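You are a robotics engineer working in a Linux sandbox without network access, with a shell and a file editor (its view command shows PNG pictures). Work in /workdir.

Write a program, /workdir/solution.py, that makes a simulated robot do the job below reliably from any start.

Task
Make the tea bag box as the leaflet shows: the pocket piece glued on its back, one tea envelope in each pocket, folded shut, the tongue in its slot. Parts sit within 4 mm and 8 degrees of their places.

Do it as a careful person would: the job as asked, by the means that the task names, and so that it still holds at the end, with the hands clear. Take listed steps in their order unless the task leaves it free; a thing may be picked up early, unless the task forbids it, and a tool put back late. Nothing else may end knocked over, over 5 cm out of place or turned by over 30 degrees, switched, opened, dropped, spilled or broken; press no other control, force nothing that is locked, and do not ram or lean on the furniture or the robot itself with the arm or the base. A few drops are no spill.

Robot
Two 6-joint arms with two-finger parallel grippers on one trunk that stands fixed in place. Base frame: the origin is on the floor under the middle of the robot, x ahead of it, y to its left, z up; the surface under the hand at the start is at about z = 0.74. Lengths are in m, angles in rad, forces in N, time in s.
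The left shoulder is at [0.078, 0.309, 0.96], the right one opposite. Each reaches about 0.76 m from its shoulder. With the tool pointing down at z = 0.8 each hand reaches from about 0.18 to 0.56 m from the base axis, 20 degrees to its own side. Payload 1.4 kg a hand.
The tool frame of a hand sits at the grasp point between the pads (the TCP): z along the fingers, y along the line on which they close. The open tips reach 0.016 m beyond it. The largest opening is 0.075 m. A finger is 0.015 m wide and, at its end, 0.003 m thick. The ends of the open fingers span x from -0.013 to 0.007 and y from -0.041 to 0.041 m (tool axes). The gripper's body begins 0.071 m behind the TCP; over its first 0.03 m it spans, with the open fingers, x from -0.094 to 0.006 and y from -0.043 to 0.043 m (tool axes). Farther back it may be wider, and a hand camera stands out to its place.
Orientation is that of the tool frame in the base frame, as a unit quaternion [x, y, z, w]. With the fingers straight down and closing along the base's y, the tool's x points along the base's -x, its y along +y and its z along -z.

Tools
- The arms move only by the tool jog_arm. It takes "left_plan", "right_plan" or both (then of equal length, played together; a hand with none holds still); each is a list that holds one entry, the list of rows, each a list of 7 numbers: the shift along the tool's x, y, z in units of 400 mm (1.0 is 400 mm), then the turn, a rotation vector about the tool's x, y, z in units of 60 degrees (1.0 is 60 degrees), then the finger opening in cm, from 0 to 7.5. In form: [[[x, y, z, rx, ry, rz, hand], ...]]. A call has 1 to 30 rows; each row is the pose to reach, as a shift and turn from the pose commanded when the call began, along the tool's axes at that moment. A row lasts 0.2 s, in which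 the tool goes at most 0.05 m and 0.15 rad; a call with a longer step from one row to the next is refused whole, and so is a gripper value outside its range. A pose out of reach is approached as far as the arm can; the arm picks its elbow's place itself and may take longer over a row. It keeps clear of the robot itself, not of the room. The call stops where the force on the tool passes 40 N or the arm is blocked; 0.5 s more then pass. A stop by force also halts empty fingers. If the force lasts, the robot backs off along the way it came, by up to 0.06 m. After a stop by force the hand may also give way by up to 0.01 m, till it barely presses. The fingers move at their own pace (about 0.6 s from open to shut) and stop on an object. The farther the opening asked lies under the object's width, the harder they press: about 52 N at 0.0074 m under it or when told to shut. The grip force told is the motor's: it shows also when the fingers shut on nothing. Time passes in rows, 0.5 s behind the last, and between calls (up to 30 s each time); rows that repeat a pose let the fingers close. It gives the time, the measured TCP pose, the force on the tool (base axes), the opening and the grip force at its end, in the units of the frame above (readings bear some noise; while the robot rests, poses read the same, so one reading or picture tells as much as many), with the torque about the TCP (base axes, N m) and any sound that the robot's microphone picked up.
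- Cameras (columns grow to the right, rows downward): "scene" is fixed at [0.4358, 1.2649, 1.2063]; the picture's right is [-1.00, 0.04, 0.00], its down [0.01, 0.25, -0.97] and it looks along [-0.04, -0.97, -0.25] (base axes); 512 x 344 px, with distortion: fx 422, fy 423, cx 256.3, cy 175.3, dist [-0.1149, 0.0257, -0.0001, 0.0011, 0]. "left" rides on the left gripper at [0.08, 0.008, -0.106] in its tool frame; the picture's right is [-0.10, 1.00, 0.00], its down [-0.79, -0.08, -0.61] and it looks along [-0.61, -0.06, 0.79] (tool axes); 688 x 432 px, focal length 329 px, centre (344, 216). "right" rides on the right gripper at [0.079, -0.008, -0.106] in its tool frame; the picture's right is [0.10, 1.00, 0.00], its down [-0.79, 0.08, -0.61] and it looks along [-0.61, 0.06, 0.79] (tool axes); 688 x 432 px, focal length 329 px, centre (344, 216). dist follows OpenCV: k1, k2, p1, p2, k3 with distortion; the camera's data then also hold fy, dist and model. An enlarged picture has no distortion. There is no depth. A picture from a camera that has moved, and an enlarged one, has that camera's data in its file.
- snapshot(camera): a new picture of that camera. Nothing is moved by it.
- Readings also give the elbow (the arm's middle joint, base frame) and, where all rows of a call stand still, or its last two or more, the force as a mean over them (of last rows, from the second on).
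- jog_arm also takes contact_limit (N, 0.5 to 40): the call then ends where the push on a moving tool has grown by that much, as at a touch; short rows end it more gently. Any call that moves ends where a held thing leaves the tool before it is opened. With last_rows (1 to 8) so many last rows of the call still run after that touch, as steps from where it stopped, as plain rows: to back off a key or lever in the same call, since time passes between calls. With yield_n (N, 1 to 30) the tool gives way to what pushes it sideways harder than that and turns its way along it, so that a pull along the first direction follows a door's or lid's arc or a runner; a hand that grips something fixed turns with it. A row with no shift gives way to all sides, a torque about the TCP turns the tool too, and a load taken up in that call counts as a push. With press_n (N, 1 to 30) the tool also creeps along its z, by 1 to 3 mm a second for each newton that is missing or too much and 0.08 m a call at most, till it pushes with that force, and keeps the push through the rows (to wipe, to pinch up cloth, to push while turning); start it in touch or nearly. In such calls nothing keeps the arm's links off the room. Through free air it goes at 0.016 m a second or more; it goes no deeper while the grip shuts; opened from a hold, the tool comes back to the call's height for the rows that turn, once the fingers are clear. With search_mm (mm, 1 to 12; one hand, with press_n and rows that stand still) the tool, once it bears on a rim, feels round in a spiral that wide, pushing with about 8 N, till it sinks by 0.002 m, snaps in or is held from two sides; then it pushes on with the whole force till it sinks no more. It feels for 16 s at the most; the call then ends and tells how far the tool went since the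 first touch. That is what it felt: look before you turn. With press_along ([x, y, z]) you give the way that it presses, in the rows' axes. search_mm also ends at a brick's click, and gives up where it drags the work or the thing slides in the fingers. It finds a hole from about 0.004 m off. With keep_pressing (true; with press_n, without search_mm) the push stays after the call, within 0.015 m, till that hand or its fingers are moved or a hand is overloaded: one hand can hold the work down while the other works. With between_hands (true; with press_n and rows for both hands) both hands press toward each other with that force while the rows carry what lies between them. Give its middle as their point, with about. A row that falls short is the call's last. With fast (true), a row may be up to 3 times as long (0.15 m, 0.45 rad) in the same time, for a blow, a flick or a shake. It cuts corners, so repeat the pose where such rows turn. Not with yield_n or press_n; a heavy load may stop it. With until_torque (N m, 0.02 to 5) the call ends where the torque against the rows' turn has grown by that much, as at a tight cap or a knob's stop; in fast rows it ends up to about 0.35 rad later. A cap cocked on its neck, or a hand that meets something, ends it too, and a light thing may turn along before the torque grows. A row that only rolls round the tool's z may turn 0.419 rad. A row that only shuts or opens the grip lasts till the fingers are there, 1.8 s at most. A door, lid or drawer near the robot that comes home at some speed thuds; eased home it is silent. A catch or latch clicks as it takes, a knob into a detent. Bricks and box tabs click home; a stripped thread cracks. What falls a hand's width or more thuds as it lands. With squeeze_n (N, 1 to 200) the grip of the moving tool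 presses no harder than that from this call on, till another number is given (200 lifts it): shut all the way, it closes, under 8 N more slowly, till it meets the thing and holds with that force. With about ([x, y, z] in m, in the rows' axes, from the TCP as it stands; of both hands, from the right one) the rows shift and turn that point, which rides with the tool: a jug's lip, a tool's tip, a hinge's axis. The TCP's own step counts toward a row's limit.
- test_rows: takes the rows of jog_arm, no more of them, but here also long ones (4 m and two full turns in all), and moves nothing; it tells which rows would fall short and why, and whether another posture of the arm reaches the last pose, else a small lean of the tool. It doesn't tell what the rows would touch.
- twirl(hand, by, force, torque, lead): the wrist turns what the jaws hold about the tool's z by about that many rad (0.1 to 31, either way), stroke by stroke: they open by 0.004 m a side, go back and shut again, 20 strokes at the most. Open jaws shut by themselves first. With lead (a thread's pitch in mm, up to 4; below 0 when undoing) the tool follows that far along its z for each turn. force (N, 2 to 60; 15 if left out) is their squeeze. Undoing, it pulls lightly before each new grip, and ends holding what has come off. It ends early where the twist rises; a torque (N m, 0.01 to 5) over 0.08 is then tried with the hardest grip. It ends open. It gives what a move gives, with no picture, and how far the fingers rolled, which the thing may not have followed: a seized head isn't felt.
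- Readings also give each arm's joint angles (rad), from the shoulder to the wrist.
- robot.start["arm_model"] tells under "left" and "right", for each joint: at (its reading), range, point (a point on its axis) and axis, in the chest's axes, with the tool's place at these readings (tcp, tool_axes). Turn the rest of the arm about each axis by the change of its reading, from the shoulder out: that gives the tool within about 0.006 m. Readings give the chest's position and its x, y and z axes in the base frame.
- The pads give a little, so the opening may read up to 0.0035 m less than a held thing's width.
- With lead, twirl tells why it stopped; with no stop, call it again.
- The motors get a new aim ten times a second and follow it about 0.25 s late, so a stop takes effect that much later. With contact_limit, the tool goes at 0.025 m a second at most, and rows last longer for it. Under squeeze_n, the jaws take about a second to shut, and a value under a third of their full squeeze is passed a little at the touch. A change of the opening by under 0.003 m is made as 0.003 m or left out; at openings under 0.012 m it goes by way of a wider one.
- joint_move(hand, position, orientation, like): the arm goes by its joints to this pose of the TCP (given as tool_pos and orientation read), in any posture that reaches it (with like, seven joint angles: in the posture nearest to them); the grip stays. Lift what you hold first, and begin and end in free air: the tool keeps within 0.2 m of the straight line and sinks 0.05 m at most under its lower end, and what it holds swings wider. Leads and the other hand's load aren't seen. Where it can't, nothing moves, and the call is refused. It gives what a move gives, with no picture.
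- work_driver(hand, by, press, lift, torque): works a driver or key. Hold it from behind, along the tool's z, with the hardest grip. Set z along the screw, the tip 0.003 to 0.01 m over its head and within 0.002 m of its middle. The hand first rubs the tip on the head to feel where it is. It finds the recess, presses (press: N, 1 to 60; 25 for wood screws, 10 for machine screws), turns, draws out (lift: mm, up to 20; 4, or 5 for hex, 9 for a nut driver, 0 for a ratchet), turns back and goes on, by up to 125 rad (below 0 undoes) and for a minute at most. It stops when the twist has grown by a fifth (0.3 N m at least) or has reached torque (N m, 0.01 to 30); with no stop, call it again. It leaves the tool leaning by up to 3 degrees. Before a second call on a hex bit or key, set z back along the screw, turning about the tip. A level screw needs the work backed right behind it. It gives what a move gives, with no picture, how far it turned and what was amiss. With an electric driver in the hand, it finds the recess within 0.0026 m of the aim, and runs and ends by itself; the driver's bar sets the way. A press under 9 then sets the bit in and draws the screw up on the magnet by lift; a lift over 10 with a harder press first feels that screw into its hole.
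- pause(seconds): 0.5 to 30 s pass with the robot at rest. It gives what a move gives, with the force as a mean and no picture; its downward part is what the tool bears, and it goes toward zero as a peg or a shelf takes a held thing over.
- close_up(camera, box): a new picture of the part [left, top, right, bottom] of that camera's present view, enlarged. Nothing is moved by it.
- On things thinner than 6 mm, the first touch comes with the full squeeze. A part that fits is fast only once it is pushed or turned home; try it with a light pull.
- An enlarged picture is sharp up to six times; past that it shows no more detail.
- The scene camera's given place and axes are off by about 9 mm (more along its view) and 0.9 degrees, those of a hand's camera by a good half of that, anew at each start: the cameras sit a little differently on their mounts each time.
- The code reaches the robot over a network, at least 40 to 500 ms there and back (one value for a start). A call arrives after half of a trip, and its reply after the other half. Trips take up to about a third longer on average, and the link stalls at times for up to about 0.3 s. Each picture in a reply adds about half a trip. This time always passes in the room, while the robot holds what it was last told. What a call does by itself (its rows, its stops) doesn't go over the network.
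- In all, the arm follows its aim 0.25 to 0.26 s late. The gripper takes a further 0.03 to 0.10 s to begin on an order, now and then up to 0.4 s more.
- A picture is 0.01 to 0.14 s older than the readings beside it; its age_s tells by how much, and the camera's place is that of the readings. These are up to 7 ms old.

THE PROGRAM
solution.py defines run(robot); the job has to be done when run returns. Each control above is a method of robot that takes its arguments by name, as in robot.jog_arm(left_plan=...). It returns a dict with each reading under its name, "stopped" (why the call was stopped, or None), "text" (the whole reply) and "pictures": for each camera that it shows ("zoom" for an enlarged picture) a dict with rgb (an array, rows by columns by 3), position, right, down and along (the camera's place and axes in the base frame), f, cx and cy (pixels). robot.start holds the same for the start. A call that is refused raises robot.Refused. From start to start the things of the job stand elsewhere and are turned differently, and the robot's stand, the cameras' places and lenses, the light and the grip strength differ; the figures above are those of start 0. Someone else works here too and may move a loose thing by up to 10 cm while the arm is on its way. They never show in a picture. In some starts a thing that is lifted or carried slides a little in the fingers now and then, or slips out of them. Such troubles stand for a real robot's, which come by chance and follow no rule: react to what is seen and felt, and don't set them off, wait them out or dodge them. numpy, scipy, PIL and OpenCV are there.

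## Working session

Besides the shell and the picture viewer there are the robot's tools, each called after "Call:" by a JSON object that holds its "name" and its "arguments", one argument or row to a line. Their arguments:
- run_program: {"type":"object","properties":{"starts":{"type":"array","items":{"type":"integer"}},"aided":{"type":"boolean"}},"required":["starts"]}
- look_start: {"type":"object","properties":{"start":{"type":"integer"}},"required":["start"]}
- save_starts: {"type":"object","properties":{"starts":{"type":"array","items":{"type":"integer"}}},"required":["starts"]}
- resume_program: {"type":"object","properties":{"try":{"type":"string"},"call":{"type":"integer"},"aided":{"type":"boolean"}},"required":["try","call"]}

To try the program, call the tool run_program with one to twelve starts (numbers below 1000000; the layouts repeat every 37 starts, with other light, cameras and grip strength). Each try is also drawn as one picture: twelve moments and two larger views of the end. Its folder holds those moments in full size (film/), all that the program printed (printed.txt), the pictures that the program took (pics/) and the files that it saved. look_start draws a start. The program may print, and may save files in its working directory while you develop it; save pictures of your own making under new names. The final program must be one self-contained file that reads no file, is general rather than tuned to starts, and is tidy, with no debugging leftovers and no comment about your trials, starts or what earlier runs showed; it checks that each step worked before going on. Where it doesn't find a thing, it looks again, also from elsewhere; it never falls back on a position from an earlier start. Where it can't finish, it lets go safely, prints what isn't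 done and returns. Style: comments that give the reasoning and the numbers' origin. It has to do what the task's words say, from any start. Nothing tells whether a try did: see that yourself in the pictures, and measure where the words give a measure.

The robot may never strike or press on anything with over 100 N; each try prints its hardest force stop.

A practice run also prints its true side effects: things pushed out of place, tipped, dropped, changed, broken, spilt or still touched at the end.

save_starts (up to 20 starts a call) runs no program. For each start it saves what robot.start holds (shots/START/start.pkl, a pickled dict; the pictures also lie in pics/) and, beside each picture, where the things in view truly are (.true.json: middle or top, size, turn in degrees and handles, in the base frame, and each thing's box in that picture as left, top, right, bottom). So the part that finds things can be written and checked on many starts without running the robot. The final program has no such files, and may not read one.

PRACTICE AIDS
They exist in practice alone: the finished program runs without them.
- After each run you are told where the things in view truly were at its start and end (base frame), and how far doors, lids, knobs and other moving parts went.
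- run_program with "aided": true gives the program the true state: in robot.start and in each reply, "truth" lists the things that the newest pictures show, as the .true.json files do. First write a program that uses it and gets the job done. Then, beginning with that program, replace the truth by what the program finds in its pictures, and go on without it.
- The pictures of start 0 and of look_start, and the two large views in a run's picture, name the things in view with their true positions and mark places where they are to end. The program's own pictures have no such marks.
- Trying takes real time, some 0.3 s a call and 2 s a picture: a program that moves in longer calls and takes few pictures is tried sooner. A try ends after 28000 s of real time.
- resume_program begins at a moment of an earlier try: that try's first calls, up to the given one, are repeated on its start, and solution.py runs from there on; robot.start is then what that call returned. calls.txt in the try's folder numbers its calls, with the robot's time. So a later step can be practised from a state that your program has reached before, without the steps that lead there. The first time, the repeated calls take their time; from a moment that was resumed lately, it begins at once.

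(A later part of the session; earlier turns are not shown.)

```bash
cd /workdir && cat src/j_fill.py src/l_job.py devkit.py
```

```text
# ------------------------------------------------------------------------------------------------
# Steps 3 to 5: an envelope goes into each pocket.
# ------------------------------------------------------------------------------------------------
# In the rack an envelope is taken by its side edges from the label's side. Held so, the fingers would
# reach under it, so it is laid down and taken again at its tail, by the fingers' lowest corner.
RACK_GRIPS = [grip_at(vec(-3, 0, 9), vec(-22, 0, 0), 180, pitch - 90) for pitch in (40, 35, 30, 25, 18, 10)]
TAIL_GRIP = grip_at(TOE, vec(-30, 0, -2.2), 0, 36)
FLAT_GRIPS = [grip_at(TOE, vec(-8 if yaw == 0 else 8, 0, -2.2), yaw, pitch) for pitch in (10, 25, 0) for yaw in (0, 180)]


def entering(pocket, u, lift, dip):
    """An envelope's pose in the box's frame: the lower edge of its nose at u, lift (mm) over the
    pocket's floor, and its nose down by dip degrees."""
    R = about(Y, dip)
    return Pose(vec(u, 0, LEDGES[pocket][1] + lift) - R @ vec(34, 0, -2.5), R)


def way_in(pocket):
    """Down onto the ledge before the pocket's mouth and along the floor, until the fingers are 2 mm
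    from the side walls."""
    mouth = MOUTHS[pocket]
    return [entering(pocket, mouth - 5, 7, 9), entering(pocket, mouth - 2, 1, 9),
            entering(pocket, mouth + 6, 0.8, 7), entering(pocket, (9, 10.5, 13)[pocket], 0.8, 5)]


class Filler(Carrier):
    def filling_ease(self, box):
        return self.room.ease(self.right, [box @ way_in(k)[i] @ TAIL_GRIP for k in (0, 2) for i in (0, -1)], ("box", "table"), 0.075)

    def present_box(self):
        """Leave the box with its mouths toward the right hand and its top wing raised by about 12 degrees."""
        tilt = 0 if self.angles[TOP] > 8 else 32
        if not tilt and self.filling_ease(self.where["box"]) > 0.4:
            return
        places = sorted(self.places(self.filling_ease, [(0, 110)]),
                        key=lambda p: np.linalg.norm(p.p[:2] - (0.34, self.middle)) + abs(p.yaw - 70) / 600)
        pose = self.take_box_to([[p, tipped(p, TOP, tilt)] for p in places])[0]
        arm = self.arms[self.held["box"][0]]
        if tilt:
            self.tip_box(pose, TOP, tilt)
        self.set_down(pose)
        self.measure_creases(self.close_look(arm, "box"))
        self.park(self.left)

    def fill(self, name):
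        if name not in self.held:
            self.present_box()
        self.lay_ready(name, (self.where["box"] @ vec(-60, -110, 0))[:2], self.right, [TAIL_GRIP], RACK_GRIPS, FLAT_GRIPS)
        self.present_box()
        self.take(self.right, name, [TAIL_GRIP])
        self.check_held(name)
        self.insert(name)

    def under_roof(self, view, name):
        """Whether an envelope's colour runs up to the edge of its pocket's roof, beside the notch, and no farther."""
        pocket, mask = ORDER.index(name), view.mask(name)
        before, beyond = (sample(mask, view.pixels(self.where["box"] @ (np.array(
            [(MOUTHS[pocket] + u, side * v, ROOFS[pocket]) for v in range(20, 25) for side in (-1, 1)]) * MM)), 0).mean() for u in (-5, 3.5))
        note("  roof", name, before, beyond)  # DEV
        return before > 0.5 > beyond

    def insert(self, name):
        """The side walls leave the envelope 3 mm on either side, so it is lined up while it is over them."""
        arm, pocket = self.right, ORDER.index(name)
        way, held = way_in(pocket), self.held[name][1]
        self.hover(name, "box", lambda: self.where["box"] @ way[0], (((37 - LEDGES[pocket][1]) * MM, 0.0013), (0.0, 0.002)))
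        note(tr("envelope", "box"))  # DEV
        if np.linalg.norm(self.held[name][1].minus(held)[3:]) > 0.2:
            raise Trouble(f"the {name} envelope has turned in the fingers")
        for pose in way:
            arm.creep(self.tool_for(name, self.where["box"] @ pose), step=0.003)
        # The box is light and may have been pushed along.
        for _ in range(3):
            view = self.look(arm)
            self.sight(self.past(view, name), "box")
            depth = (self.where["box"].inv() @ arm.pose @ self.held[name][1] @ vec(34, 0, 0))[0] / MM - MOUTHS[pocket]
            note("  depth", depth, tr("envelope", "box"))  # DEV
            if depth > 6:
                break
            arm.creep(self.tool_for(name, self.where["box"] @ way[-1]), step=0.003)
        if depth <= 6 or not self.under_roof(view, name):
            arm.creep(*(self.tool_for(name, self.where["box"] @ pose) for pose in way[::-1]), step=0.008)
            raise Trouble(f"the {name} envelope has not gone into its pocket")
        self.let_go(name, None)
        self.under_roof(self.look(arm), name)  # DEV
        note(tr("envelope", "box"))  # DEV


# ------------------------------------------------------------------------------------------------
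# The job. Each step starts from what is known of the things, so after some trouble the hands back off,
# the things are looked for anew, and the step is simply taken again.
# ------------------------------------------------------------------------------------------------
class Job(Folder):
    def steps(self):
        """What each step does, the things that it needs, and the step."""
        return [("find the things", [], self.survey),
                ("lay the pocket piece ready", ["box", "piece"], self.lay_piece),
                ("spread the glue", ["box", "bottle"], self.glue),
                ("set the pocket piece on the back", ["box", "piece"], self.place_piece),
                *((f"put the {name} envelope in", ["box", name], lambda name=name: self.fill(name)) for name in ORDER),
                ("slide the envelopes home", ["box"], self.seat_envelopes),
                ("fold the box shut", ["box"], self.shut)]

    def back_off(self):
        """Forget what has slipped out, and take both hands up and away from what they were at."""
        for arm in self.arms.values():
            arm.rest()
            for name in [name for name, (hand, _) in self.held.items() if hand == arm.hand]:
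                if arm.width < HANDLING[name][2] - 0.006:
                    del self.held[name]
                    arm.load = np.zeros((0, 3))
            if not len(arm.load) and arm.width > 0.002 and arm.squeeze > 1.5:
                arm.fingers(7.5)
            arm.goal, arm.trim = arm.pose, np.zeros(6)
            ways = [arm.goal.shifted(Z * 0.04), arm.goal @ back(0.04)]
            for away in ways if len(arm.load) else ways[::-1]:
                if arm.goal.p[2] < 0.9 and arm.room(away) > 0:
                    arm.go(away, step=0.008)
                    break

    def recover(self, names):
        self.back_off()
        if "box" in self.held:
            arm, pose = self.arms[self.held["box"][0]], self.arms[self.held["box"][0]].pose @ self.held["box"][1]
            places = sorted(self.places(), key=lambda p: np.linalg.norm(p.minus(pose) * (1, 1, 1, 0, 0, 0.1)))
            pose = first_good(places, lambda p: self.room.ease(arm, [self.tool_for("box", p)], ("table",)), "set the box down")
            self.carry_box(pose)
            self.set_down(pose)
        free = [arm for arm in self.arms.values() if not len(arm.load)]
        for arm in free:
            self.park(arm)
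        self.find([name for name in names if name not in self.held], free)

    def work(self, first=0):
        steps = self.steps()
        for k, (what, needs, step) in list(enumerate(steps))[first:]:
            for attempt in range(5):
                try:
                    if attempt:
                        self.recover(needs)
                    step()
                    note("DONE", what, tr("box", "piece", "envelope", "glue")); ck(self, f"s{k + 1}")  # DEV
                    if k == 3: topview(self)  # DEV
                    break
                except (Trouble, self.robot.Refused) as trouble:
                    note("TROUBLE", what, trouble, tr(*HING, "piece", "envelope", "glue"), traceback.format_exc().split("\n")[-6:-2])  # DEV
                    print(f"Trying to {what}: {trouble}.")
                    if k == 8: return  # DEV
            else:
                print("Not done: " + "; ".join(what for what, _, _ in steps[k:]) + ".")
                return
        print("The box is made.")


DEBUG = False  # DEV

# ---------------- DEV HARNESS ----------------
import pickle,base64,zlib,traceback,sys
np.set_printoptions(precision=2,suppress=True,linewidth=200)
_out=open('out.txt','w'); _R=[None]
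def note(*a):
    r=_R[0]; print('#%d t%.0f'%(r.n,r.t),*[(' '.join(str(x).split()) if isinstance(x,np.ndarray) else round(float(x),4) if isinstance(x,(float,np.floating)) else x) for x in a],file=_out,flush=True)
class Log:
    def __init__(s,robot,n=0):
        s.r=robot; s.start=robot.start; s.Refused=robot.Refused; s.log=[]; s.n=n; s.t=robot.start.get('time',0); s.truth=robot.start.get('truth'); s.pics=0
    def __getattr__(s,name):
        def f(**kw):
            s.n+=1; r=getattr(s.r,name)(**kw); s.t=r.get('time',s.t)
            if r.get('truth'): s.truth=r['truth']
            ex=[l for l in r['text'].split('\n') if not l.startswith(('time','left','right','chest','taken','stops so far')) and 'times; it has' not in l]
            if ex: note('   !!',ex)
            s.log.append((s.n,name,kw,{k:v for k,v in r.items() if k not in('pictures','text')})); return r
        return f
def things():
    T=_R[0].truth or []; return T['things'] if isinstance(T,dict) else T
def tr(*names):
    return ' '.join(t['name'].split()[-1]+'='+(str(t['now']) if 'now' in t else '%s/%s/%s'%(np.array(t['centre'])*1000,t.get('yaw'),t.get('tilt'))) for t in things() if any(t['name'].endswith(n) for n in names))
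HING=('box','bottom','front','top','flap','tongue')
def enc(o):
    if isinstance(o,Pose): return ('POSE',o.p,o.R)
    if isinstance(o,dict): return {k:enc(v) for k,v in o.items()}
    if isinstance(o,(list,tuple)): return type(o)(enc(v) for v in o)
    return o
def dec(o):
    if isinstance(o,tuple) and len(o)==3 and isinstance(o[0],str) and o[0]=='POSE': return Pose(o[1],o[2])
    if isinstance(o,dict): return {k:dec(v) for k,v in o.items()}
    if isinstance(o,(list,tuple)): return type(o)(dec(v) for v in o)
    return o
def armstate(a): return enc({k:v for k,v in vars(a).items() if k not in('robot','chain')})
def ck(job,tag):
    st=dict(n=_R[0].n,t=_R[0].t,model=job.model_,arms={h:armstate(a) for h,a in job.arms.items()},blocks=enc(job.room.blocks),
            job=enc({k:v for k,v in vars(job).items() if k not in('robot','arms','left','right','room','model_','pictured')}))
    pickle.dump(st,open(f'ck_{tag}.pkl','wb')); note('== checkpoint',tag)
def restore(cls,robot,st):
    job=cls.__new__(cls); job.robot=robot; job.arms={}; job.model_=st['model']
    for h in('left','right'):
        a=job.arms[h]=Arm.__new__(Arm); a.robot=robot; a.chain=Chain(st['model'],h); vars(a).update(dec(st['arms'][h]))
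    job.left,job.right=job.arms['left'],job.arms['right']; job.room=Room(job.arms); job.room.blocks=dec(st['blocks']); vars(job).update(dec(st['job'])); job.pictured={}; return job
_views=[]
_vinit=View.__init__
def _vi(s,arm,picture,whole=None):
    _vinit(s,arm,picture,whole); _views.append(dict(n=_R[0].n,zoom=whole is not None,hand=arm.hand,arm=armstate(arm),pos=list(picture['position']),truth=_R[0].truth))
if 'OFFLINE' not in globals(): View.__init__=_vi
def scene(tag,p,w=70):
    robot=_R[0]; c=JOB[0].model_['scene']; d=np.array(p)-c['position']; z=d@c['along']; W,H=c['size']
    u=c['cx']+c['f']*(d@c['right'])/z; v=c['cy']+c['f']*(d@c['down'])/z; hh=w*H/W
    u=np.clip(u,w,W-w); v=np.clip(v,hh,H-hh)
    robot.close_up(camera='scene',box=[int(u-w),int(v-hh),int(u+w),int(v+hh)]); note(tag,tr(*HING))
JOB=[None]
def run(robot):
    cls=globals().get('Job',Bench)
    if CHECKPOINT:
        st=pickle.loads(zlib.decompress(base64.b64decode(CHECKPOINT))); robot=_R[0]=Log(robot,st['n']); robot.t=st['t']; job=restore(cls,robot,st)
    else:
        robot=_R[0]=Log(robot); job=cls(robot); c=robot.start['pictures']['scene']
        job.model_={k:robot.start[k] for k in('arm_model','chest position','chest axes')}
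        job.model_['scene']={**{k:v for k,v in c.items() if k!='rgb'},'size':c['rgb'].shape[1::-1]}
    JOB[0]=job
    try: main(job)
    except Exception: note('CRASH',traceback.format_exc())
    finally: note('end cpu',time.process_time()); pickle.dump({'model':job.model_,'log':robot.log,'views':_views},open('log.pkl','wb'))
def topview(job,arm=None):
    arm=arm or job.left; box=job.where['box']; c=box@vec(-82,0,0); ahead=heading(c-arm.chain.base)
    poses=[facing(c,pointing(ahead+y,p),d) for d in(.2,.23) for p in(-20,-10,0,10,20) for y in(0,20,-20,40,-40,60,-60,80,-80)]
    poses=sorted(poses,key=lambda p:np.linalg.norm((box.inv()@(p@arm.mount()).p-vec(-100,0,200))*(1,.6,.5)))
    job.room.travel(arm,first_good(poses,lambda p:job.room.ease(arm,[p]),'topview')); view=job.look(arm)
    z=job.enlarge(view, box@(np.array([(u,v,0) for u in(-127,-40) for v in(-42,42)])*MM))
    b,s=locate([view],BOX,'card',box,(.003,.003,.003,.02,.02,.02)); z.hide(b@PIECE.points,None,3); b,s=locate([z],BLANK,'card',b,(.003,.003,.003,.02,.02,.02),(12,8,5,3,2)); o=[]
    for vs in (range(-35,-25),range(25,35)):
        us=np.arange(-48,-41,.05); px=z.pixels(b@(np.array([[(u,y,1.2) for u in us] for y in vs]).reshape(-1,3)*MM))
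        g=gaussian_filter1d(map_coordinates(z.rgb[...,0].astype(float),[px[:,1],px[:,0]],order=1).reshape(len(vs),-1).mean(0),2,order=1); o+=[us[np.argmax(g)]+44.5,g.max()]
    note('PIECE OFFSET',round(s,2),'cam',b.inv()@view.camera.p/MM,'u',(o[0]+o[2])/2,'yaw',np.degrees((o[0]-o[2])/60),np.array(o[1::2]))
def edge(job,down=0):
    arm=job.left; view=job.look(arm); job.gauge_blank(view); b=job.where['box']; P=arm.pose@job.held['piece'][1]; o=[]
    h=1.2+(0 if down else (b.inv()@P@vec(-44.5,0,0))[2]/MM)
    z=job.enlarge(view,b@np.array([vec(-44.5,-39,h),vec(-44.5,39,h)]))
    for vs in (range(-35,-25),range(25,35)):
        us=np.arange(-48,-41,.05); px=z.pixels(b@(np.array([[(u,y,h) for u in us] for y in vs]).reshape(-1,3)*MM))
        g=gaussian_filter1d(map_coordinates(z.rgb[...,0].astype(float),[px[:,1],px[:,0]],order=1).reshape(len(vs),-1).mean(0),2,order=1); o+=[us[np.argmax(g)]+44.5,g.max()]
    return np.array(o[::2])
def strip(job,down=0):
    arm=job.left; view=job.look(arm); job.gauge_blank(view); b=job.where['box']; P=arm.pose@job.held['piece'][1]; o=[]
    h=35.6+(0 if down else (b.inv()@P@vec(44.5,0,0))[2]/MM)
    z=job.enlarge(view,b@np.array([vec(44.5,-39,h),vec(44.5,39,h),vec(44.5,0,h-36)]))
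    for vs in (range(-30,-20),range(20,30)):
        us=np.arange(38,51,.05); px=z.pixels(b@(np.array([[(u,y,h) for u in us] for y in vs]).reshape(-1,3)*MM))
        g=gaussian_filter1d(map_coordinates(z.rgb[...,0].astype(float),[px[:,1],px[:,0]],order=1).reshape(len(vs),-1).mean(0),2,order=1); o+=[us[np.argmin(g)]-44.5]
    return np.array(o)
```

```bash
cd /workdir && cat src/k_fold.py
```

```text
# ------------------------------------------------------------------------------------------------
# Steps 6 to 9: folding. The box lies across the robot, and each hand works on the wing on its own
# side with the tips of its shut fingers, leaning outward so that the two hands keep apart.
# ------------------------------------------------------------------------------------------------
ASIDE = Pose(vec(-11, 0, 0))        # the fingers keep to the far half of the tongue, so that the near half is seen
STRIP = -38         # u of the bare strip of the piece's plate, where a fingertip holds the box down


def leaning(box, point, lean):
    """The tool's pose with TIP at a point of the box's frame, the fingers' ends along the creases,
    the camera toward the robot and the hand leaning toward +u."""
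    R = about(Y, lean) @ pointing(-90 * np.sign(box.R[1, 0]))
    return box @ Pose(point - R @ TIP, R)


def resting(box, u, w, lean):
    """The same with the lower edge of the fingers' ends at u and w."""
    return leaning(box, vec(u, 0, w) - about(Y, lean) @ vec(3 * np.sign(lean), 0, 0), lean)


def pushing(box, angles, crease, distance, lean, gap=0.0):
    """The same with the fingers' ends (6 mm thick together) on the outside of the front or the flap,
    at a distance from its crease. While the panel is less steep than the fingers' flank (which
    tapers by 14 degrees), its far edge lies on the flank instead."""
    (u, way), end = CREASES[crease], FRONT_END if crease == FRONT else CREASES[TONGUE][0]
    R = about(Y, -way * max(angles[crease - 1] + angles[crease], 104 - abs(lean)))
    offset = vec(u + way * distance - end, 0, -gap - 3 * abs(R[:, 2] @ about(Y, lean)[:, 0]))
    return leaning(box, panel_frames(angles)[crease + 1] @ vec(end, 0, -CARD) + R @ offset, lean)


def between(*stations, step=10):
    """Angles on the way through these, at most step degrees apart."""
    way = [np.array(stations[0], float)]
    for station in stations[1:]:
        way += list(np.linspace(way[-1], station, int(np.abs(way[-1] - station).max() / step) + 2)[1:])
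    return way


class Folder(Filler):
    def folding_hands(self, box):
        """The hand on the front's side and the one on the top's."""
        return (self.left, self.right) if box.R[1, 0] > 0 else (self.right, self.left)

    def fold_ease(self, box):
        front, top = self.folding_hands(box)
        poses = {front: ((150, 25, 45), (100, 95, 45), (75, 60, 45), (28, 38, 48)),
                 top: ((-160, 55, -50), (-116, 10, -50), (-116, 10, 22), (-104, 2, 22), (-100, 45, 22), (STRIP, 0, -35),
                       (-50, 70, -45), (-25, 50, -26), (-20, 38, 3), (-60, 75, 0))}
        return min(self.room.ease(arm, [leaning(box, vec(u, 0, w), lean) for u, w, lean in poses[arm]], ("box", "table"), 0.0)
                   for arm in poses)

    def seat_envelopes(self):
        """Tipped steeply over its bottom crease, the box lets the envelopes slide home."""
        folding = self.places(self.fold_ease, [(55, 125), (-125, -55)])
        pose = self.take_box_to([[p, tipped(p, BOTTOM, 30), tipped(p, BOTTOM, 57)] for p in folding + self.places()])[0]
        self.tip_box(pose, BOTTOM, 57)
        self.set_down(pose)

    def place_for_folding(self):
        folding = self.places(self.fold_ease, [(55, 125), (-125, -55)])
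        if not folding or self.fold_ease(self.where["box"]) < 0.5 * min(self.fold_ease(folding[0]), 1.2):
            self.set_down(self.take_box_to([[p] for p in folding])[0])

    def hold_down(self, arm, u, w, lean, force):
        """Set the shut fingertips on a level part of the box and press."""
        pose = resting(self.where["box"], u, w, lean)
        arm.creep(pose.shifted(Z * 0.004), step=0.012)
        arm.settle()
        if not arm.press(force, 0.012):
            raise Trouble("the fingertips have not met the box")
        note("  holding", arm.hand, (arm.pose.p - pose.p) @ self.where["box"].R / MM, arm.force)  # DEV

    def sweep(self, arm, crease, *stations):
        """Push a wing through these stations: the angles of its two creases, the fingertips' distance
        from the outer one, and the hand's lean."""
        for *pair, distance, lean in between(*stations):
            angles = self.angles.copy()
            angles[crease - 1:crease + 1] = pair
            arm.creep(pushing(self.where["box"], angles, crease, distance, lean), step=0.012)
            if DEBUG: self.robot.snapshot(camera=arm.hand); note(np.array(pair), distance, tr(*HING), arm.force)  # DEV

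    def fold_front(self):
        """One hand holds the box down. The other comes under the front and pushes the bottom up until
        it meets the piece; it slides down the upright front, folds that over and stays on it."""
        arm, holder = self.folding_hands(self.where["box"])
        holder.opening = arm.opening = 0
        self.park(arm)
        self.room.travel(holder, leaning(self.where["box"], vec(STRIP, 0, 0), -35) @ back(0.08))
        self.measure_creases(self.look(holder))
        self.hold_down(holder, STRIP, 0.8, -35, 3)
        self.measure_creases(self.look(holder), 1)
        box, (bottom, front) = self.where["box"], self.angles[:2]
        start = pushing(box, self.angles - 12 * np.eye(5)[BOTTOM], FRONT, 70, 45)
        self.room.travel(arm, start.shifted(box.R @ vec(50, 0, 10)))
        arm.creep(start, step=0.02)
        self.sweep(arm, FRONT, (bottom - 12, front, 70, 45), (bottom + 5, front + 2, 70, 45), (90, 8, 70, 45),
                   (90, 12, 22, 45), (90, 58, 20, 45), (90, 78, 20, 48))
        self.hold_down(arm, 28, 38, 48, 4)
        self.angles[:2] = 90, 90
        holder.go(holder.goal @ back(0.07), step=0.01)
        self.measure_creases(self.look(holder), 2)

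    def bend_tongue(self):
        """The tongue goes into its slot only if it stays at a right angle, so it is creased to about 155 degrees."""
        arm = self.folding_hands(self.where["box"])[1]

        def fork(lean, gap, top=None):
            """The fingers on either side of the tongue, their ends short of its crease by gap."""
            angles = self.angles if top is None else (0, 0, top, 0, 0)
            crease = panel_frames(angles)[FLAP + 1] @ vec(CREASES[TONGUE][0], 0, -CARD / 2)
            return leaning(self.where["box"], crease, lean) @ back(gap * MM)

        def wipe(u, w, lean):
            """The inner finger's lowest edge at w, and at u from the crease of the flat flap."""
            return leaning(self.where["box"], vec(CREASES[TONGUE][0] + u, 0, w) - about(Y, lean) @ vec(9, 0, 0), lean)

        def st(tag): self.robot.snapshot(camera=arm.hand); note(tag, tr(*HING), arm.force)  # DEV
        # It is taken between the fingertips and turned up.
        arm.opening = 1.6
        arm.go(fork(-50, 70), fork(-50, 40), step=0.015)
        self.measure_creases(self.look(arm), 3)
        arm.creep(fork(-50, 14), step=0.015)
        arm.settle()
        self.measure_creases(self.look(arm), 2)
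        arm.creep(fork(-50, 1.5), step=0.005)
        arm.fingers(0.3, squeeze_n=200)
        st("forked")  # DEV
        arm.creep(fork(22, 1.5), step=0.02)
        st("rolled")  # DEV
        # The inner finger presses the flap on the table, and the outer one wipes the tongue over and down.
        arm.fingers(1.2)
        arm.creep(wipe(9, 4, 20))
        arm.settle()
        if not arm.press(2, 0.012):
            raise Trouble("the fingertips have not met the flap")
        w = (self.where["box"].inv() @ arm.pose @ TIP)[2] / MM - 9 * np.sin(np.radians(20))
        st(w)  # DEV
        arm.trim = np.zeros(6)
        arm.creep(wipe(14.5, w + 0.2, 20), step=0.003)
        arm.settle()
        arm.creep(wipe(18.5, w + 0.2, 13), wipe(21, w + 0.2, 7), step=0.003)
        arm.settle()
        st("wiped")  # DEV
        # That has flattened the top's crease, so the wing is raised again by the tongue.
        arm.trim = np.zeros(6)
        arm.creep(wipe(18, w + 4, 12), fork(5, 9, 3), fork(5, 2.5, 3))
        arm.settle()
        arm.fingers(0, squeeze_n=8)
        st("pinched")  # DEV
        arm.creep(fork(13, 2.5, 15), fork(20, 2.5, 32), step=0.01)
        st("raised")  # DEV
        # The crease's friction keeps the tongue on the side it came from, so it is bent in again as the wing goes back.
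        arm.creep(fork(22, 2.5, 12), step=0.01)
        st("lowered")  # DEV
        arm.fingers(1.6)
        arm.go(fork(22, 15, 12), fork(0, 30, 25), step=0.008)
        self.angles[TOP:] = 13, 1, 88
        st("bent")  # DEV

    def sight_slot(self, view, spread):
        slot = self.slot
        sights = [(view, shape, colour, lambda x, shape=shape, camera=view.camera: (slot.nudged(x) @ shape.points, camera))
                  for shape, colour in ((SLIT, "dark"), (OVAL, "white"))]
        x, shares = fit(sights, spread, ROUGH)
        note("  slot", shares, x[:3] @ slot.R / MM, np.degrees(x[5]))  # DEV
        if shares.max() < 0.5:
            raise Trouble("the slot is not to be made out")
        self.slot = slot.nudged(x)

    def feel_front(self):
        box = self.where["box"]
        arm = self.folding_hands(box)[1]
        self.slot = Pose(box @ vec(-15.5, 0, 37.5), about(Z, box.yaw))
        arm.opening = 0
        arm.go(leaning(box, vec(-60, 0, 75), 0), step=0.015)
        arm.creep(resting(self.slot, -12, 12, 0), step=0.03)
        self.sight_slot(self.look(arm), (0.01, 0.01, 0.002, 1e-4, 1e-4, 0.03))
        arm.creep(resting(self.slot, -12, 3, 0))
        arm.settle()
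        if not arm.press(2, 0.012):
            raise Trouble("the fingertips have not met the box")
        note("  front at", self.slot.inv() @ arm.pose @ TIP / MM, arm.force)  # DEV
        self.slot = self.slot.shifted(Z * (arm.pose @ TIP - self.slot.p)[2])
        arm.go(resting(self.slot, -12, 15, 0))

    def fold_top(self):
        box = self.where["box"]
        holder, arm = self.folding_hands(box)
        arm.go(leaning(box, vec(-140, 0, 40), -45), step=0.015)
        self.measure_creases(self.look(arm), 2)
        box, (top, flap) = self.where["box"], self.angles[TOP:TONGUE]
        start = pushing(box, self.angles, FLAP, 21.5, -45)
        start = start.shifted(Z * max(0, TABLE + 0.003 - (start @ TIP)[2]))
        arm.creep(start.shifted(box.R @ vec(-15, 0, 0)), step=0.012)
        arm.settle()
        arm.creep(start)
        self.sweep(arm, FLAP, (top + 5, flap + 1, 21.5, -45), (30, 5, 21.5, -45), (90, 6, 21.5, -45), (93, 15, 21.5, -45), (92, 60, 21.5, -26))

    def slot_gap(self, arm):
        """How much of the slot's width (mm) shows black ahead of the tongue."""
        view = self.look(arm)
        bare = copy.copy(view)
        bare.hidden = view.hidden.copy()
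        bare.hide(self.slot @ (np.array([(u, v, w) for u in (-9, 7) for v in (-14, 14) for w in (1, 4)]) * MM))
        self.sight_slot(bare, (0.003, 0.003, 0.0002, 1e-4, 1e-4, 0.01))
        side, across = np.sign((self.slot.inv() @ view.camera.p)[1]), np.arange(-3, 5, 0.1)
        grid = self.slot @ (np.array([[(u, side * v, 0) for u in across] for v in np.arange(2, 16, 0.5)]) * MM)
        zoom = self.enlarge(view, grid.reshape(-1, 3))
        red = sample(cv2.GaussianBlur(zoom.rgb[..., 0].astype(np.float32), (0, 0), 1.5), zoom.pixels(grid), 255)
        black, profile = np.percentile(red, 1), red[:10].mean(0)
        note("   profile", black, np.round(profile[::4]))  # DEV
        return 0.1 * np.sum(profile < black + 0.3 * (np.median(profile[across > 3]) - black))

    def tuck(self):
        """With the fingers 14 mm apart, the rear one presses the flap down and the front one, hooked over the
        tongue, holds it back. The tongue leaves 2.7 mm of the slot's width free: what shows of that tells
        where its tip is."""
        holder, arm = self.folding_hands(self.slot)

        def hook(u, w, lean=3):
            """The rear finger's inner edge at u and w."""
            return leaning(self.slot, vec(u, 0, w) + about(Y, lean) @ vec(7, 0, 0), lean) @ ASIDE

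        def step(u, w):
            arm.creep(hook(u, w), step=0.004)
            arm.settle(0.0007, 2)
            gap = self.slot_gap(arm)
            at = (self.slot.inv() @ arm.pose @ TIP - about(Y, 3) @ vec(7, 0, 0)) / MM
            note("  tuck", u, w, at, "gap", gap, tr(*HING), arm.force)  # DEV
            return at[0], at[2], gap

        arm.opening = 1.4
        arm.creep(hook(-11, 11, -26), hook(-10, 9.5, -12), hook(-10, 9, 0), step=0.004)
        u = -15
        for _ in range(15):
            at, w, gap = step(u, 9)
            if 1 < gap < 3:
                at, w, gap = step(at + gap - 1.6, 6.5)
                if 0.3 < gap < 3:
                    break
                arm.creep(hook(at, 9))
            u = at + (gap - 2 if gap > 0.3 else -2.2)
        else:
            raise Trouble("the tongue does not find its slot")
        for _ in range(3):
            at, w, gap = step(at + 0.5, 4)
            if w < 4.6:
                break
        # The tip is through. The finger's friction takes the flap forward until the tongue stands upright.
        for u, w in ((-12, 3.7), (-10, 3.2), (-9, 2.5)):
            step(u, w)
        arm.press(10, 0.006)
        arm.go(hook(-9, 45), step=0.005)

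    def is_shut(self, arm):
        """Whether the flap stays down and the slot shows black all along the tongue."""
        gap = self.slot_gap(arm)
        share = locate([self.look(arm)], PRINT, "white", self.slot @ Pose(vec(-1, 0, 1.5)), (0.002, 0.002, 0.001, 0.01, 0.01, 0.02), FINE)[1]
        note("  shut", gap, share, arm.clicks, tr(*HING))  # DEV
        return share > 0.5

    def shut(self):
        self.place_for_folding()
        holder, arm = self.folding_hands(self.where["box"])
        self.fold_front()
        self.bend_tongue()
        ck(self, "bent")  # DEV
        self.feel_front()
        self.fold_top()
        ck(self, "over")  # DEV
        self.tuck()
        if not self.is_shut(arm):
            raise Trouble("the tongue has not caught in its slot")
        holder.go(holder.goal @ back(0.07), step=0.006)
```

```bash
cd /workdir && cat src/b_shapes.py src/c_eyes.py
```

```text
# ------------------------------------------------------------------------------------------------
# The things of the job. All sizes are in mm, measured on the parts with the hand cameras.
#
# The box's frame lies on the inside of the back panel, in its middle: u (x) runs along the blank
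# toward the front panel, v (y) across it, w (z) up. The pocket piece has the same frame when it is
# in its place. An envelope's frame is in its middle, with x toward the edge that goes in first.
# ------------------------------------------------------------------------------------------------
TABLE = 0.74
CARD = 1.5
LEDGES = ((-7.5, 0.8), (-7.5, 10.1), (-1.5, 19.0))    # u where each pocket's floor begins, w of it
MOUTHS = (-7.5, -1.5, 4.7)                            # u where each pocket's roof begins
ROOFS = (9.7, 18.6, 27.4)                             # and its w
ORDER = ("green", "yellow", "purple")                 # the leaflet's steps 3 to 5, lowest pocket first


class Shape:
    """A thing as a set of flat faces; points are in metres."""

    def __init__(self, faces):
        self.points = np.concatenate(faces) * MM
        self.faces = np.split(np.arange(len(self.points)), np.cumsum([len(f) for f in faces])[:-1])
        self.edges = np.concatenate([np.c_[f, np.roll(f, -1)] for f in self.faces])


def prism(outline, low, high):
    """The faces of a plane outline drawn up from one height to another."""
    a, b = (np.c_[outline, np.full(len(outline), h)] for h in (low, high))
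    return [a, b] + [np.array([a[i - 1], a[i], b[i], b[i - 1]]) for i in range(len(a))]


def oblong(u0, u1, v):
    return np.array([(u0, -v), (u1, -v), (u1, v), (u0, v)], float)


def piece_faces():
    """A plate, two pleated side walls, the end wall and three dividers with stepped mouths."""
    faces = prism(oblong(-44.5, 44.5, 39), 0, 1.2)
    pleats = [(34.5 if i % 2 else 31.5, 1.2 + 4.3 * i) for i in range(9)]
    for side in (1, -1):
        for (v0, w0), (v1, w1) in zip(pleats, pleats[1:]):
            faces.append([(-29.4, side * v0, w0), (44, side * v0, w0), (44, side * v1, w1), (-29.4, side * v1, w1)])
    faces.append([(44.3, -33, 0.8), (44.3, 33, 0.8), (44.3, 33, 35.6), (44.3, -33, 35.6)])
    return faces + [np.c_[oblong(u, 44, 32), np.full(4, w)] for u, w in zip(MOUTHS, ROOFS)]


def round_faces(profile, sides=20):
    """A turned body from its (radius, height) profile."""
    ring = np.array([(np.cos(a), np.sin(a)) for a in np.arange(sides) * 2 * np.pi / sides])
    rings = [np.c_[ring * r, np.full(sides, h)] for r, h in profile]
    return [rings[0], rings[-1]] + [np.array([a[i - 1], a[i], b[i], b[i - 1]])
                                    for a, b in zip(rings, rings[1:]) for i in range(sides)]


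# The blank's creases: u of each and the way (+u or -u) in which its wing runs on.
BOTTOM, FRONT, TOP, FLAP, TONGUE = range(5)
CREASES = ((46, 1), (84, 1), (-46, -1), (-86, -1), (-116, -1))
FRONT_END, TONGUE_END, SLOT = 173, -125, 145.5
FLAT, SHUT = np.zeros(5), np.full(5, 90.0)
PANELS = (oblong(-46, 46, 40), oblong(46, 84, 40), oblong(84, FRONT_END, 40), oblong(-86, -46, 40),
          np.array([(-86, -40), (-86, 40), (-110, 40), (-116, 34), (-116, -34), (-110, -40)], float),
          np.array([(-116, -13.5), (-116, 13.5), (-122, 13.5), (-125, 10.5), (-125, -10.5), (-122, -13.5)]))


def panel_frames(angles):
    """For the back and the panel behind each crease: where a point of the flat blank goes to."""
    frames = [Pose()]
    for k, ((u, way), angle) in enumerate(zip(CREASES, angles)):
        axis, R = vec(u, 0, -CARD / 2), about(Y, -way * angle)
        frames.append(frames[0 if k in (BOTTOM, TOP) else -1] @ Pose(axis - R @ axis, R))
    return frames


class Box(Shape):
    """The blank, with or without the pocket piece; folded() gives its points at some angles."""

    def __init__(self, with_piece):
        parts = [prism(panel, -CARD, 0) for panel in PANELS]
        if with_piece:
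            parts[0] += piece_faces()
        super().__init__(sum(parts, []))
        self.panel = np.concatenate([np.full(sum(map(len, part)), k) for k, part in enumerate(parts)])

    def folded(self, angles):
        points = self.points.copy()
        for k, frame in enumerate(panel_frames(angles)):
            points[self.panel == k] = frame @ self.points[self.panel == k]
        return points


BLANK, BOX = Box(False), Box(True)
PIECE, PLATE = Shape(piece_faces()), Shape(piece_faces()[:6])
# An envelope is 68 x 56 x 5 with rounded edges: two slabs stand for the rounding.
ENVELOPE = Shape(prism(oblong(-34, 34, 28), -1, 1) + prism(oblong(-33, 33, 27), -2.5, 2.5))
RACKED = Shape(prism(oblong(-34, 16, 28), -1, 1) + prism(oblong(-33, 16, 27), -2.5, 2.5))   # above the rack's bars
# The shut front's marks, from the slot's middle: the slot and the white oval that is printed beyond it.
SLIT = Shape([np.c_[oblong(-2, 2, 15.5), np.zeros(4)]])
OVAL = Shape([[(36.6 + 21.2 * np.cos(a), 24.2 * np.sin(a), 0) for a in np.radians(range(0, 360, 10))]])
# The flap's white print, from the middle of the tongue's crease.
PRINT = Shape([[(-27, -37, 0), (-7, -37, 0), (-3, -33, 0), (-3, 33, 0), (-7, 37, 0), (-27, 37, 0)]])
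BOARD = Shape(prism(oblong(-150, 150, 60), 0, 8))
# The bottle's frame is at its nozzle; the holder hides all under 30 mm.
HOLSTERED = Shape(round_faces([(15, 32), (15, 102), (13, 106), (9, 108)]))
BOTTLE = Shape(round_faces([(13, 30.5), (14.9, 32.5), (14.9, 102), (13, 106), (9, 108)]))
NOZZLE = Shape(round_faces([(0.8, 0), (3, 21.8), (8, 21.9), (8, 25)]))
BAND = Shape(round_faces([(14.9, 83.1), (14.9, 94)])[9:17])         # the green band's side toward -x
HOLE = Shape(round_faces([(9.3, 29.9), (9.3, 30)]))                 # the holder's, in the same frame


def finger_points(side, opening):
    """Corners of a finger in the tool's frame: a plate that thickens and widens away from its tip."""
    return np.array([(x, side * (opening / MM / 2 + y), z) for x, z, thick in
                     ((7, 16, 3), (-13, 16, 3), (7, -24, 13), (7, -56, 24), (-94, -56, 24))
                     for y in (0, thick)]) * MM


HAND_BODY = np.array([(x, y, z) for x in (-94, 7) for y in (-50, 50) for z in (-63, -101)]) * MM
TIP = vec(-3, 0, 16)            # the middle of the fingers' ends,
TOE, HEEL = vec(7, 0, 16), vec(-13, 0, 16)      # their corner on the camera's side, and the other
# The corner of each fingertip that the hand's camera sees topmost, from the finger's inner face.
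APEX = vec(5.0, 1.7, 16.0)


# ------------------------------------------------------------------------------------------------
# Seeing. Each thing is told from the table by a ratio of colours, which shadows and exposure leave
# alone, and is located by fitting its model's outline to the edges of that ratio.
# ------------------------------------------------------------------------------------------------
# A colour is log(R/G), log(B/G) and -log(G), less the table's. In the first two, card lies near
# (0.14, 0.23) and up to (0.6, 0.1) in its own shade, the envelopes near (-0.6, -0.1), (0, -0.6) and
# (0.1, 0.7), and white near (-0.3, 0.3). For each tint: weights that give 1 about halfway from the
# table, and bounds on the first two.
TINTS = {"card": ((3.7, 3.7, 0), (-0.03, -1), (2, 0.45)), "green": ((-3, 0, 0), (-2, -0.45), (0, 0.15)),
         "yellow": ((0, -3.3, 0), (-0.3, -2), (0.2, 0)), "purple": ((0, 2.4, 0), (-0.08, 0.47), (0.45, 2)),
         "white": ((-2.7, 2.7, 0), (-2, 0.1), (-0.1, 1)), "pale": ((-1.2, 5.5, 0), (-2, 0.1), (0, 1)),
         "dark": ((0, 0, 1.1), (-2, -2), (2, 2))}


class View:
    """A hand camera's picture with the joint readings and the finger opening that go with it. An enlarged
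    picture takes the table's colour from the whole one."""

    def __init__(self, arm, picture, whole=None):
        self.arm, self.q, self.opening = arm, arm.joints_in(picture), arm.width
        self.rgb = np.asarray(picture["rgb"])
        # Pixel centres are whole numbers here; the camera's data count from the picture's corner.
        self.f, self.centre = picture["f"], np.array([picture["cx"], picture["cy"]]) - 0.5
        self.hidden, self.zoom = np.zeros(self.rgb.shape[:2], np.uint8), self.f / whole.f if whole else 1
        for part in (finger_points(1, self.opening), finger_points(-1, self.opening), HAND_BODY):
            self.hide(part, arm.mount(), 2)
        smooth = cv2.GaussianBlur(self.rgb.astype(np.float32), (0, 0), 0.7) + 8
        logs = np.log(np.dstack([smooth[..., ::2], np.ones_like(self.hidden)]) / smooth[..., 1:2])
        # The table is what lies near (0.28, -0.34).
        wood = logs[(np.abs(logs[..., :2] - (0.32, -0.36)) < (0.12, 0.15)).all(2) & (self.hidden == 0)]
        self.wood = whole.wood if whole else np.median(wood, 0) if len(wood) > 5000 else np.float32((0.28, -0.34, -4.8))
        self.colours = logs - self.wood
        # The same differences without the logarithm: where two colours blur, these mix evenly.
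        self.linear = (np.exp(self.colours) - 1) * smooth[..., 1:2]
        self.colours *= 1 + np.clip(smooth[..., 1:2] - 125, 0, 60) / 100        # bright parts are paler

    @property
    def camera(self):
        return self.arm.camera(self.q)

    def hide(self, points, camera=None, margin=0):
        """Leave out what lies behind the convex body with these corners, and a margin (px) round it."""
        camera = camera or self.camera
        points = points[(camera.inv() @ points)[:, 2] > 0.005]
        if len(points) > 2:
            corners = np.clip(self.pixels(points, camera), -20000, 20000).astype(np.int32)
            cv2.fillConvexPoly(self.hidden, cv2.convexHull(corners), 1)
            cv2.polylines(self.hidden, [cv2.convexHull(corners)], True, 1, round(2 * margin * self.zoom) + 1)

    def pixels(self, points, camera=None):
        d = (camera or self.camera).inv() @ points
        return self.centre + self.f * d[..., :2] / np.maximum(d[..., 2:], 0.002)

    def rays(self, pixels):
        d = (np.asarray(pixels, float) - self.centre) / self.f
        return np.concatenate([d, np.ones_like(d[..., :1])], -1) @ self.camera.R.T

    def on_level(self, pixels, z):
        """Where the lines of sight through these pixels meet a height."""
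        rays, eye = self.rays(pixels), self.camera.p
        return eye + rays * (z - eye[2]) / np.minimum(rays[..., 2:], -0.02)

    def tint(self, colour):
        return self.colours @ np.float32(TINTS[colour][0])

    def mask(self, colour):
        _, low, high = TINTS[colour]
        within = ((self.colours[..., :2] > low) & (self.colours[..., :2] < high)).all(2)
        within &= (self.rgb.max(2) > 25) | (colour == "dark")
        return ((self.tint(colour) > 1) & within & (self.hidden == 0)).astype(np.uint8)

    def shown(self, points, camera=None):
        """The share of these points that the picture shows, or would show from another place."""
        return np.mean(sample(self.hidden, self.pixels(points, camera), 1) == 0)

    def silhouette(self, shape, points, camera=None, scale=1.0):
        corners = (np.clip(self.pixels(points, camera), -20000, 20000) + 0.5) * scale - 0.5
        corners = np.round(corners * 16).astype(np.int32)
        image = np.zeros([round(n * scale) for n in self.hidden.shape], np.uint8)
        for face in shape.faces:
            cv2.fillConvexPoly(image, corners[face], 1, cv2.LINE_8, 4)
        return image

    def outline(self, shape, points, camera):
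        """Samples of the model's outline, every 3 px: the edges' ends, the share of the way between
        them, the pixels and the outward normals."""
        ends = shape.edges[np.all((camera.inv() @ points)[shape.edges, 2] > 0.02, axis=1)]
        a, b = self.pixels(points, camera)[ends].transpose(1, 0, 2)
        length = np.linalg.norm(b - a, axis=1)
        counts = np.clip(np.round(length / 3), 0, 300).astype(int)
        which = np.repeat(np.arange(len(ends)), counts)
        share = (np.arange(len(which)) - np.repeat(np.cumsum(counts) - counts, counts) + 0.5) / counts[which]
        ends, normals = ends[which], (b - a)[which, ::-1] * (1, -1) / length[which, None]
        pixels = self.pixels(along(points, ends, share), camera)
        keep = sample(self.hidden, pixels, 1) == 0
        ends, share, pixels, normals = ends[keep], share[keep], pixels[keep], normals[keep]
        # Drawn three times as large, the silhouette tells to half a pixel which edges bound it.
        drawn = self.silhouette(shape, points, camera, 3.0)
        left, right = (sample(drawn, (pixels + s * normals + 0.5) * 3 - 0.5, 1) for s in (0.5, -0.5))
        keep = np.nonzero(left != right)[0]
        keep = keep[np.unique(np.round(pixels[keep] / 2.5), axis=0, return_index=True)[1]]
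        return ends[keep], share[keep], pixels[keep], normals[keep] * np.where(left[keep] > 0, -1, 1)[:, None]

    def edges(self, colour, pixels, normals, reach):
        """How far along each normal the colour falls off most steeply; nan where it doesn't."""
        steps = np.arange(-reach - 4, reach + 4.1, 0.5)
        line, rows = pixels[:, None] + steps[:, None] * normals[:, None], np.arange(len(pixels))
        fall, even = (-2 * gaussian_filter1d(map_coordinates(image, [line[..., 1], line[..., 0]], order=1, mode="nearest"),
                                             1.6, axis=1, order=1)
                      for image in (np.minimum(self.tint(colour), 2.2), self.linear @ np.float32(TINTS[colour][0])))
        fall[cv2.dilate(sample(self.hidden, line, 1), np.ones((1, 7), np.uint8)) > 0] = 0
        best = 8 + np.argmax((fall * (1 - 0.5 * (steps / (reach + 3)) ** 2))[:, 8:-8], axis=1)
        found = (fall[rows, best] > 0.15) & (fall[rows, best - 1] > 0) & (fall[rows, best + 1] > 0)
        # In the ratios a dark thing seems a pixel smaller all round; the linear colours put that right.
        best += np.argmax(even[rows[:, None], best[:, None] + np.arange(-3, 4)], axis=1) - 3
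        a, b, c = (even[rows, best + k] for k in (-1, 0, 1))
        return np.where(found, steps[best] + np.clip(0.25 * (a - c) / np.minimum(a - 2 * b + c, -1e-9), -0.5, 0.5), np.nan)


def fingertips(views):
    """The pixels of the two fingers' apexes (left one first) in pictures taken with one opening. They
    are the topmost points of what is dark in nearly all of them, within 22 px of their given place."""
    red = np.percentile([view.rgb[..., 0] for view in views], 70, axis=0).astype(np.float32)
    red, tips = cv2.GaussianBlur(cv2.resize(red, None, fx=4, fy=4, interpolation=cv2.INTER_CUBIC), (0, 0), 2), []
    for side in (-1, 1):
        guess = views[0].pixels(apex(side, views[0].opening), views[0].arm.given_mount)
        x0, y0 = np.round(4 * (guess - (34, 40))).astype(int)
        patch = red[y0:y0 + 4 * 86, x0:x0 + 4 * 68]
        dark, light = np.percentile(patch, 2), np.median(patch[:40])
        _, labels, stats, _ = cv2.connectedComponentsWithStats((patch < (dark + light) / 2).astype(np.uint8))
        rooted = [k for k in np.unique(labels[-1]) if k]
        if light < 1.5 * dark or not rooted:
            raise Trouble("the fingertips are not to be made out")
        rows, columns = np.nonzero(labels == max(rooted, key=lambda k: stats[k, cv2.CC_STAT_AREA]))
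        top, middle = rows.min(), columns[rows < rows.min() + 6].mean()
        tips.append((np.array([x0 + middle, y0 + top - 0.5]) + 0.5) / 4 - 0.5)
    return np.array(tips)


def apex(side, opening):
    return APEX * (1, side, 1) + Y * side * opening / 2


def along(points, ends, share):
    return points[ends[:, 0]] * (1 - share[:, None]) + points[ends[:, 1]] * share[:, None]


def sample(image, pixels, outside):
    """The image at the nearest pixels."""
    x, y = np.round(pixels).astype(int).T
    inside = (x >= 0) & (y >= 0) & (x < image.shape[1]) & (y < image.shape[0])
    values = np.where(inside, image[np.clip(y, 0, image.shape[0] - 1), np.clip(x, 0, image.shape[1] - 1)], outside)
    return np.ascontiguousarray(values.T.astype(image.dtype))


def fit(sights, spread, reaches, extra=None, x=None):
    """Fit parameters x (zero at first, with these standard deviations) to outlines in pictures.
    sights lists (view, shape, colour, place), where place(x) gives the shape's points and the
    camera. Edges are sought within each reach (px) in turn. extra(x) may add more residuals.
    Returns x and, for each sight, the share of its outline that has an edge within 1.5 px."""
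    spread = np.asarray(spread, float)
    x = np.zeros(len(spread)) if x is None else x
    for reach in reaches:
        matches, totals = [], []
        for view, shape, colour, place in sights:
            ends, share, pixels, normals = view.outline(shape, *place(x))
            offset = view.edges(colour, pixels, normals, reach) if len(ends) else np.zeros(0)
            ok = np.isfinite(offset)
            matches.append((ends[ok], share[ok], pixels[ok] + normals[ok] * offset[ok, None], normals[ok]))
            totals.append(len(ends))

        def misses(x):
            result = []
            for (view, _, _, place), (ends, share, found, normals) in zip(sights, matches):
                points, camera = place(x)
                result.append(np.sum((view.pixels(along(points, ends, share), camera) - found) * normals, 1))
            return result

        def residuals(x):
            return np.concatenate(misses(x) + [x / spread] + ([extra(x)] if extra else []))

        count, r = sum(len(m[0]) for m in matches), residuals(x)
        slopes = np.array([(residuals(x + step) - r) * 100 for step in np.diag(spread / 100)]).T
        # Least squares on the linear model, reweighted so that stray edges lose their say.
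        change, weights = np.zeros(len(x)), np.ones(len(r))
        for scale in np.geomspace(reach, max(0.5, reach / 8), 6):
            weights[:count] = 1 / np.sqrt(1 + ((r + slopes @ change)[:count] / scale) ** 2) / max(1, reach / 4)
            change = np.linalg.lstsq(slopes * weights[:, None], -r * weights, rcond=None)[0]
        x = x + change * spread
    return x, np.array([np.sum(np.abs(m) < 1.5) / max(total, 25) for m, total in zip(misses(x), totals)])


FINE, ROUGH = (5, 3, 2), (18, 12, 8, 5, 3, 2)
# What is left open for a thing on the table: the arm's own error in height and tilt is small.
ON_TABLE = (0.02, 0.02, 0.0008, 0.005, 0.005, 0.3)
UNMOVED = (0.002, 0.002, 0.0015, 0.005, 0.005, 0.03)
ROUGHLY_ON_TABLE = (0.03, 0.03, 0.004, 0.02, 0.02, 0.3)


def locate(views, shape, colour, pose, spread=ON_TABLE, reaches=ROUGH, points=None):
    """The pose of a rigid thing near the given one, and the share of its outline that fits."""
    points = shape.points if points is None else points
    sights = [(v, shape, colour, lambda x, camera=v.camera: (pose.nudged(x) @ points, camera)) for v in views]
    x, shares = fit(sights, spread, reaches)
    return pose.nudged(x), shares.max()


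def locate_box(views, pose, angles, spread, slack, reaches=ROUGH):
    """The same for the box, with the angles of its creases, which may be off by about slack (degrees)."""
    sights = [(v, BOX, "card", lambda x, camera=v.camera: (pose.nudged(x) @ BOX.folded(angles + x[6:]), camera)) for v in views]
    x, shares = fit(sights, np.r_[spread, slack * np.ones(5)], reaches)
    return pose.nudged(x), angles + x[6:], shares.max()


def locate_held(view, marks, held):
    """The same for a thing in the view's own hand, in the tool's frame; marks lists (shape, its points,
    colour). Between the pads it can slide along x and z and turn about y: such changes are tried."""
    camera, best = view.arm.mount(), (0.0, held)
    for dx, dz, dr in [(0, 0, 0), (0, 0.012, 0), (0.012, 0, 0), (-0.012, 0, 0), (0, 0, 0.3), (0, 0, -0.3), (0, 0, 0.6), (0, 0, -0.6)]:
        start = Pose(TIP + (dx, 0, dz), turn(Y * dr)) @ Pose(-TIP) @ held
        sights = [(view, shape, colour, lambda x, points=points: (Pose().nudged(x) @ start @ points, camera))
                  for shape, points, colour in marks]
        x, shares = fit(sights, (0.005, 0.001, 0.005, 0.01, 0.1, 0.01), ROUGH)
        pose, score = Pose().nudged(x) @ start, shares.mean()
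        if marks[0][0] is ENVELOPE:         # its label's edge can pass for its own: its colour must not run on
            drawn = cv2.dilate(view.silhouette(ENVELOPE, pose @ ENVELOPE.points, camera), np.ones((5, 5), np.uint8)) > 0
            labels = cv2.connectedComponents(view.mask(marks[0][2]))[1]
            blob = np.isin(labels, labels[drawn]) & (labels > 0)
            score -= 2 * np.sum(blob & ~drawn) / max(blob.sum(), 1)
        best = max(best, (score - 0.05 * (best[0] > 0), pose), key=lambda entry: entry[0])
        if best[0] > 0.75:
            break
    return best[1], best[0]


def unmoved(before, view, region):
    """Whether the fine shading inside a region matches best at the same height in both pictures."""
    logs = [np.log(v.rgb[..., 0].astype(np.float32) + 8) for v in (before, view)]
    a, b = (np.tanh(10 * (cv2.GaussianBlur(g, (0, 0), 1) - cv2.GaussianBlur(g, (0, 0), 3))) for g in logs)
    region = cv2.erode(region & (1 - view.hidden), np.ones((7, 7), np.uint8)) > 0
    match = [np.corrcoef(a[region], np.roll(b, k, 0)[region])[0, 1] for k in range(-8, 9)]
    note("  unmoved", np.argmax(match) - 8, max(match))  # DEV
    return abs(np.argmax(match) - 8) <= 1 and max(match) > 0.5


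def search(view, shape, points, mask, stances, turns, allowed):
    """Candidates [(overlap, pose)], best first, for a thing that may be at any allowed place, in one
    of the stances (poses at the right height) and turned in any way. Each blob of the mask is
    compared with the model's silhouette, in a picture of a quarter the size."""
    camera, scale = view.camera, 0.25
    mask, hidden = (cv2.resize(m.astype(np.float32), None, fx=scale, fy=scale, interpolation=cv2.INTER_AREA) > 0.3
                    for m in (mask, view.hidden))
    count, labels = cv2.connectedComponents(cv2.morphologyEx(mask.astype(np.uint8), cv2.MORPH_CLOSE, np.ones((3, 3), np.uint8)))
    middle, found = (points.min(0) + points.max(0)) / 2, []

    def centre_of(region, z):
        rows, columns = np.nonzero(region)
        return view.on_level((np.array([columns.mean(), rows.mean()]) + 0.5) / scale - 0.5, z)

    for k in range(1, count):
        blob = np.zeros(mask.shape, np.uint8)       # filled, since labels and glue make holes in it
        cv2.fillConvexPoly(blob, cv2.convexHull(cv2.findNonZero((labels == k).astype(np.uint8))), 1)
        blob = (blob > 0) & ~hidden
        for stance in stances if blob.sum() > 15 else []:
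            z = (stance @ middle)[2]
            target = centre_of(blob, z)
            for angle in turns if allowed(target) else []:
                pose = Pose(R=about(Z, angle)) @ stance
                pose = pose.shifted(target - pose @ middle)
                for last in [False] * 4 + [True]:
                    drawn = (view.silhouette(shape, pose @ points, camera, scale) > 0) & ~hidden
                    if not drawn.any():
                        break
                    if last:
                        found.append((np.sum(drawn & (mask | blob)) / np.sum(drawn | blob), pose))
                    else:
                        pose = pose.shifted(target - centre_of(drawn, z))
    return sorted(found, key=lambda entry: -entry[0])
```

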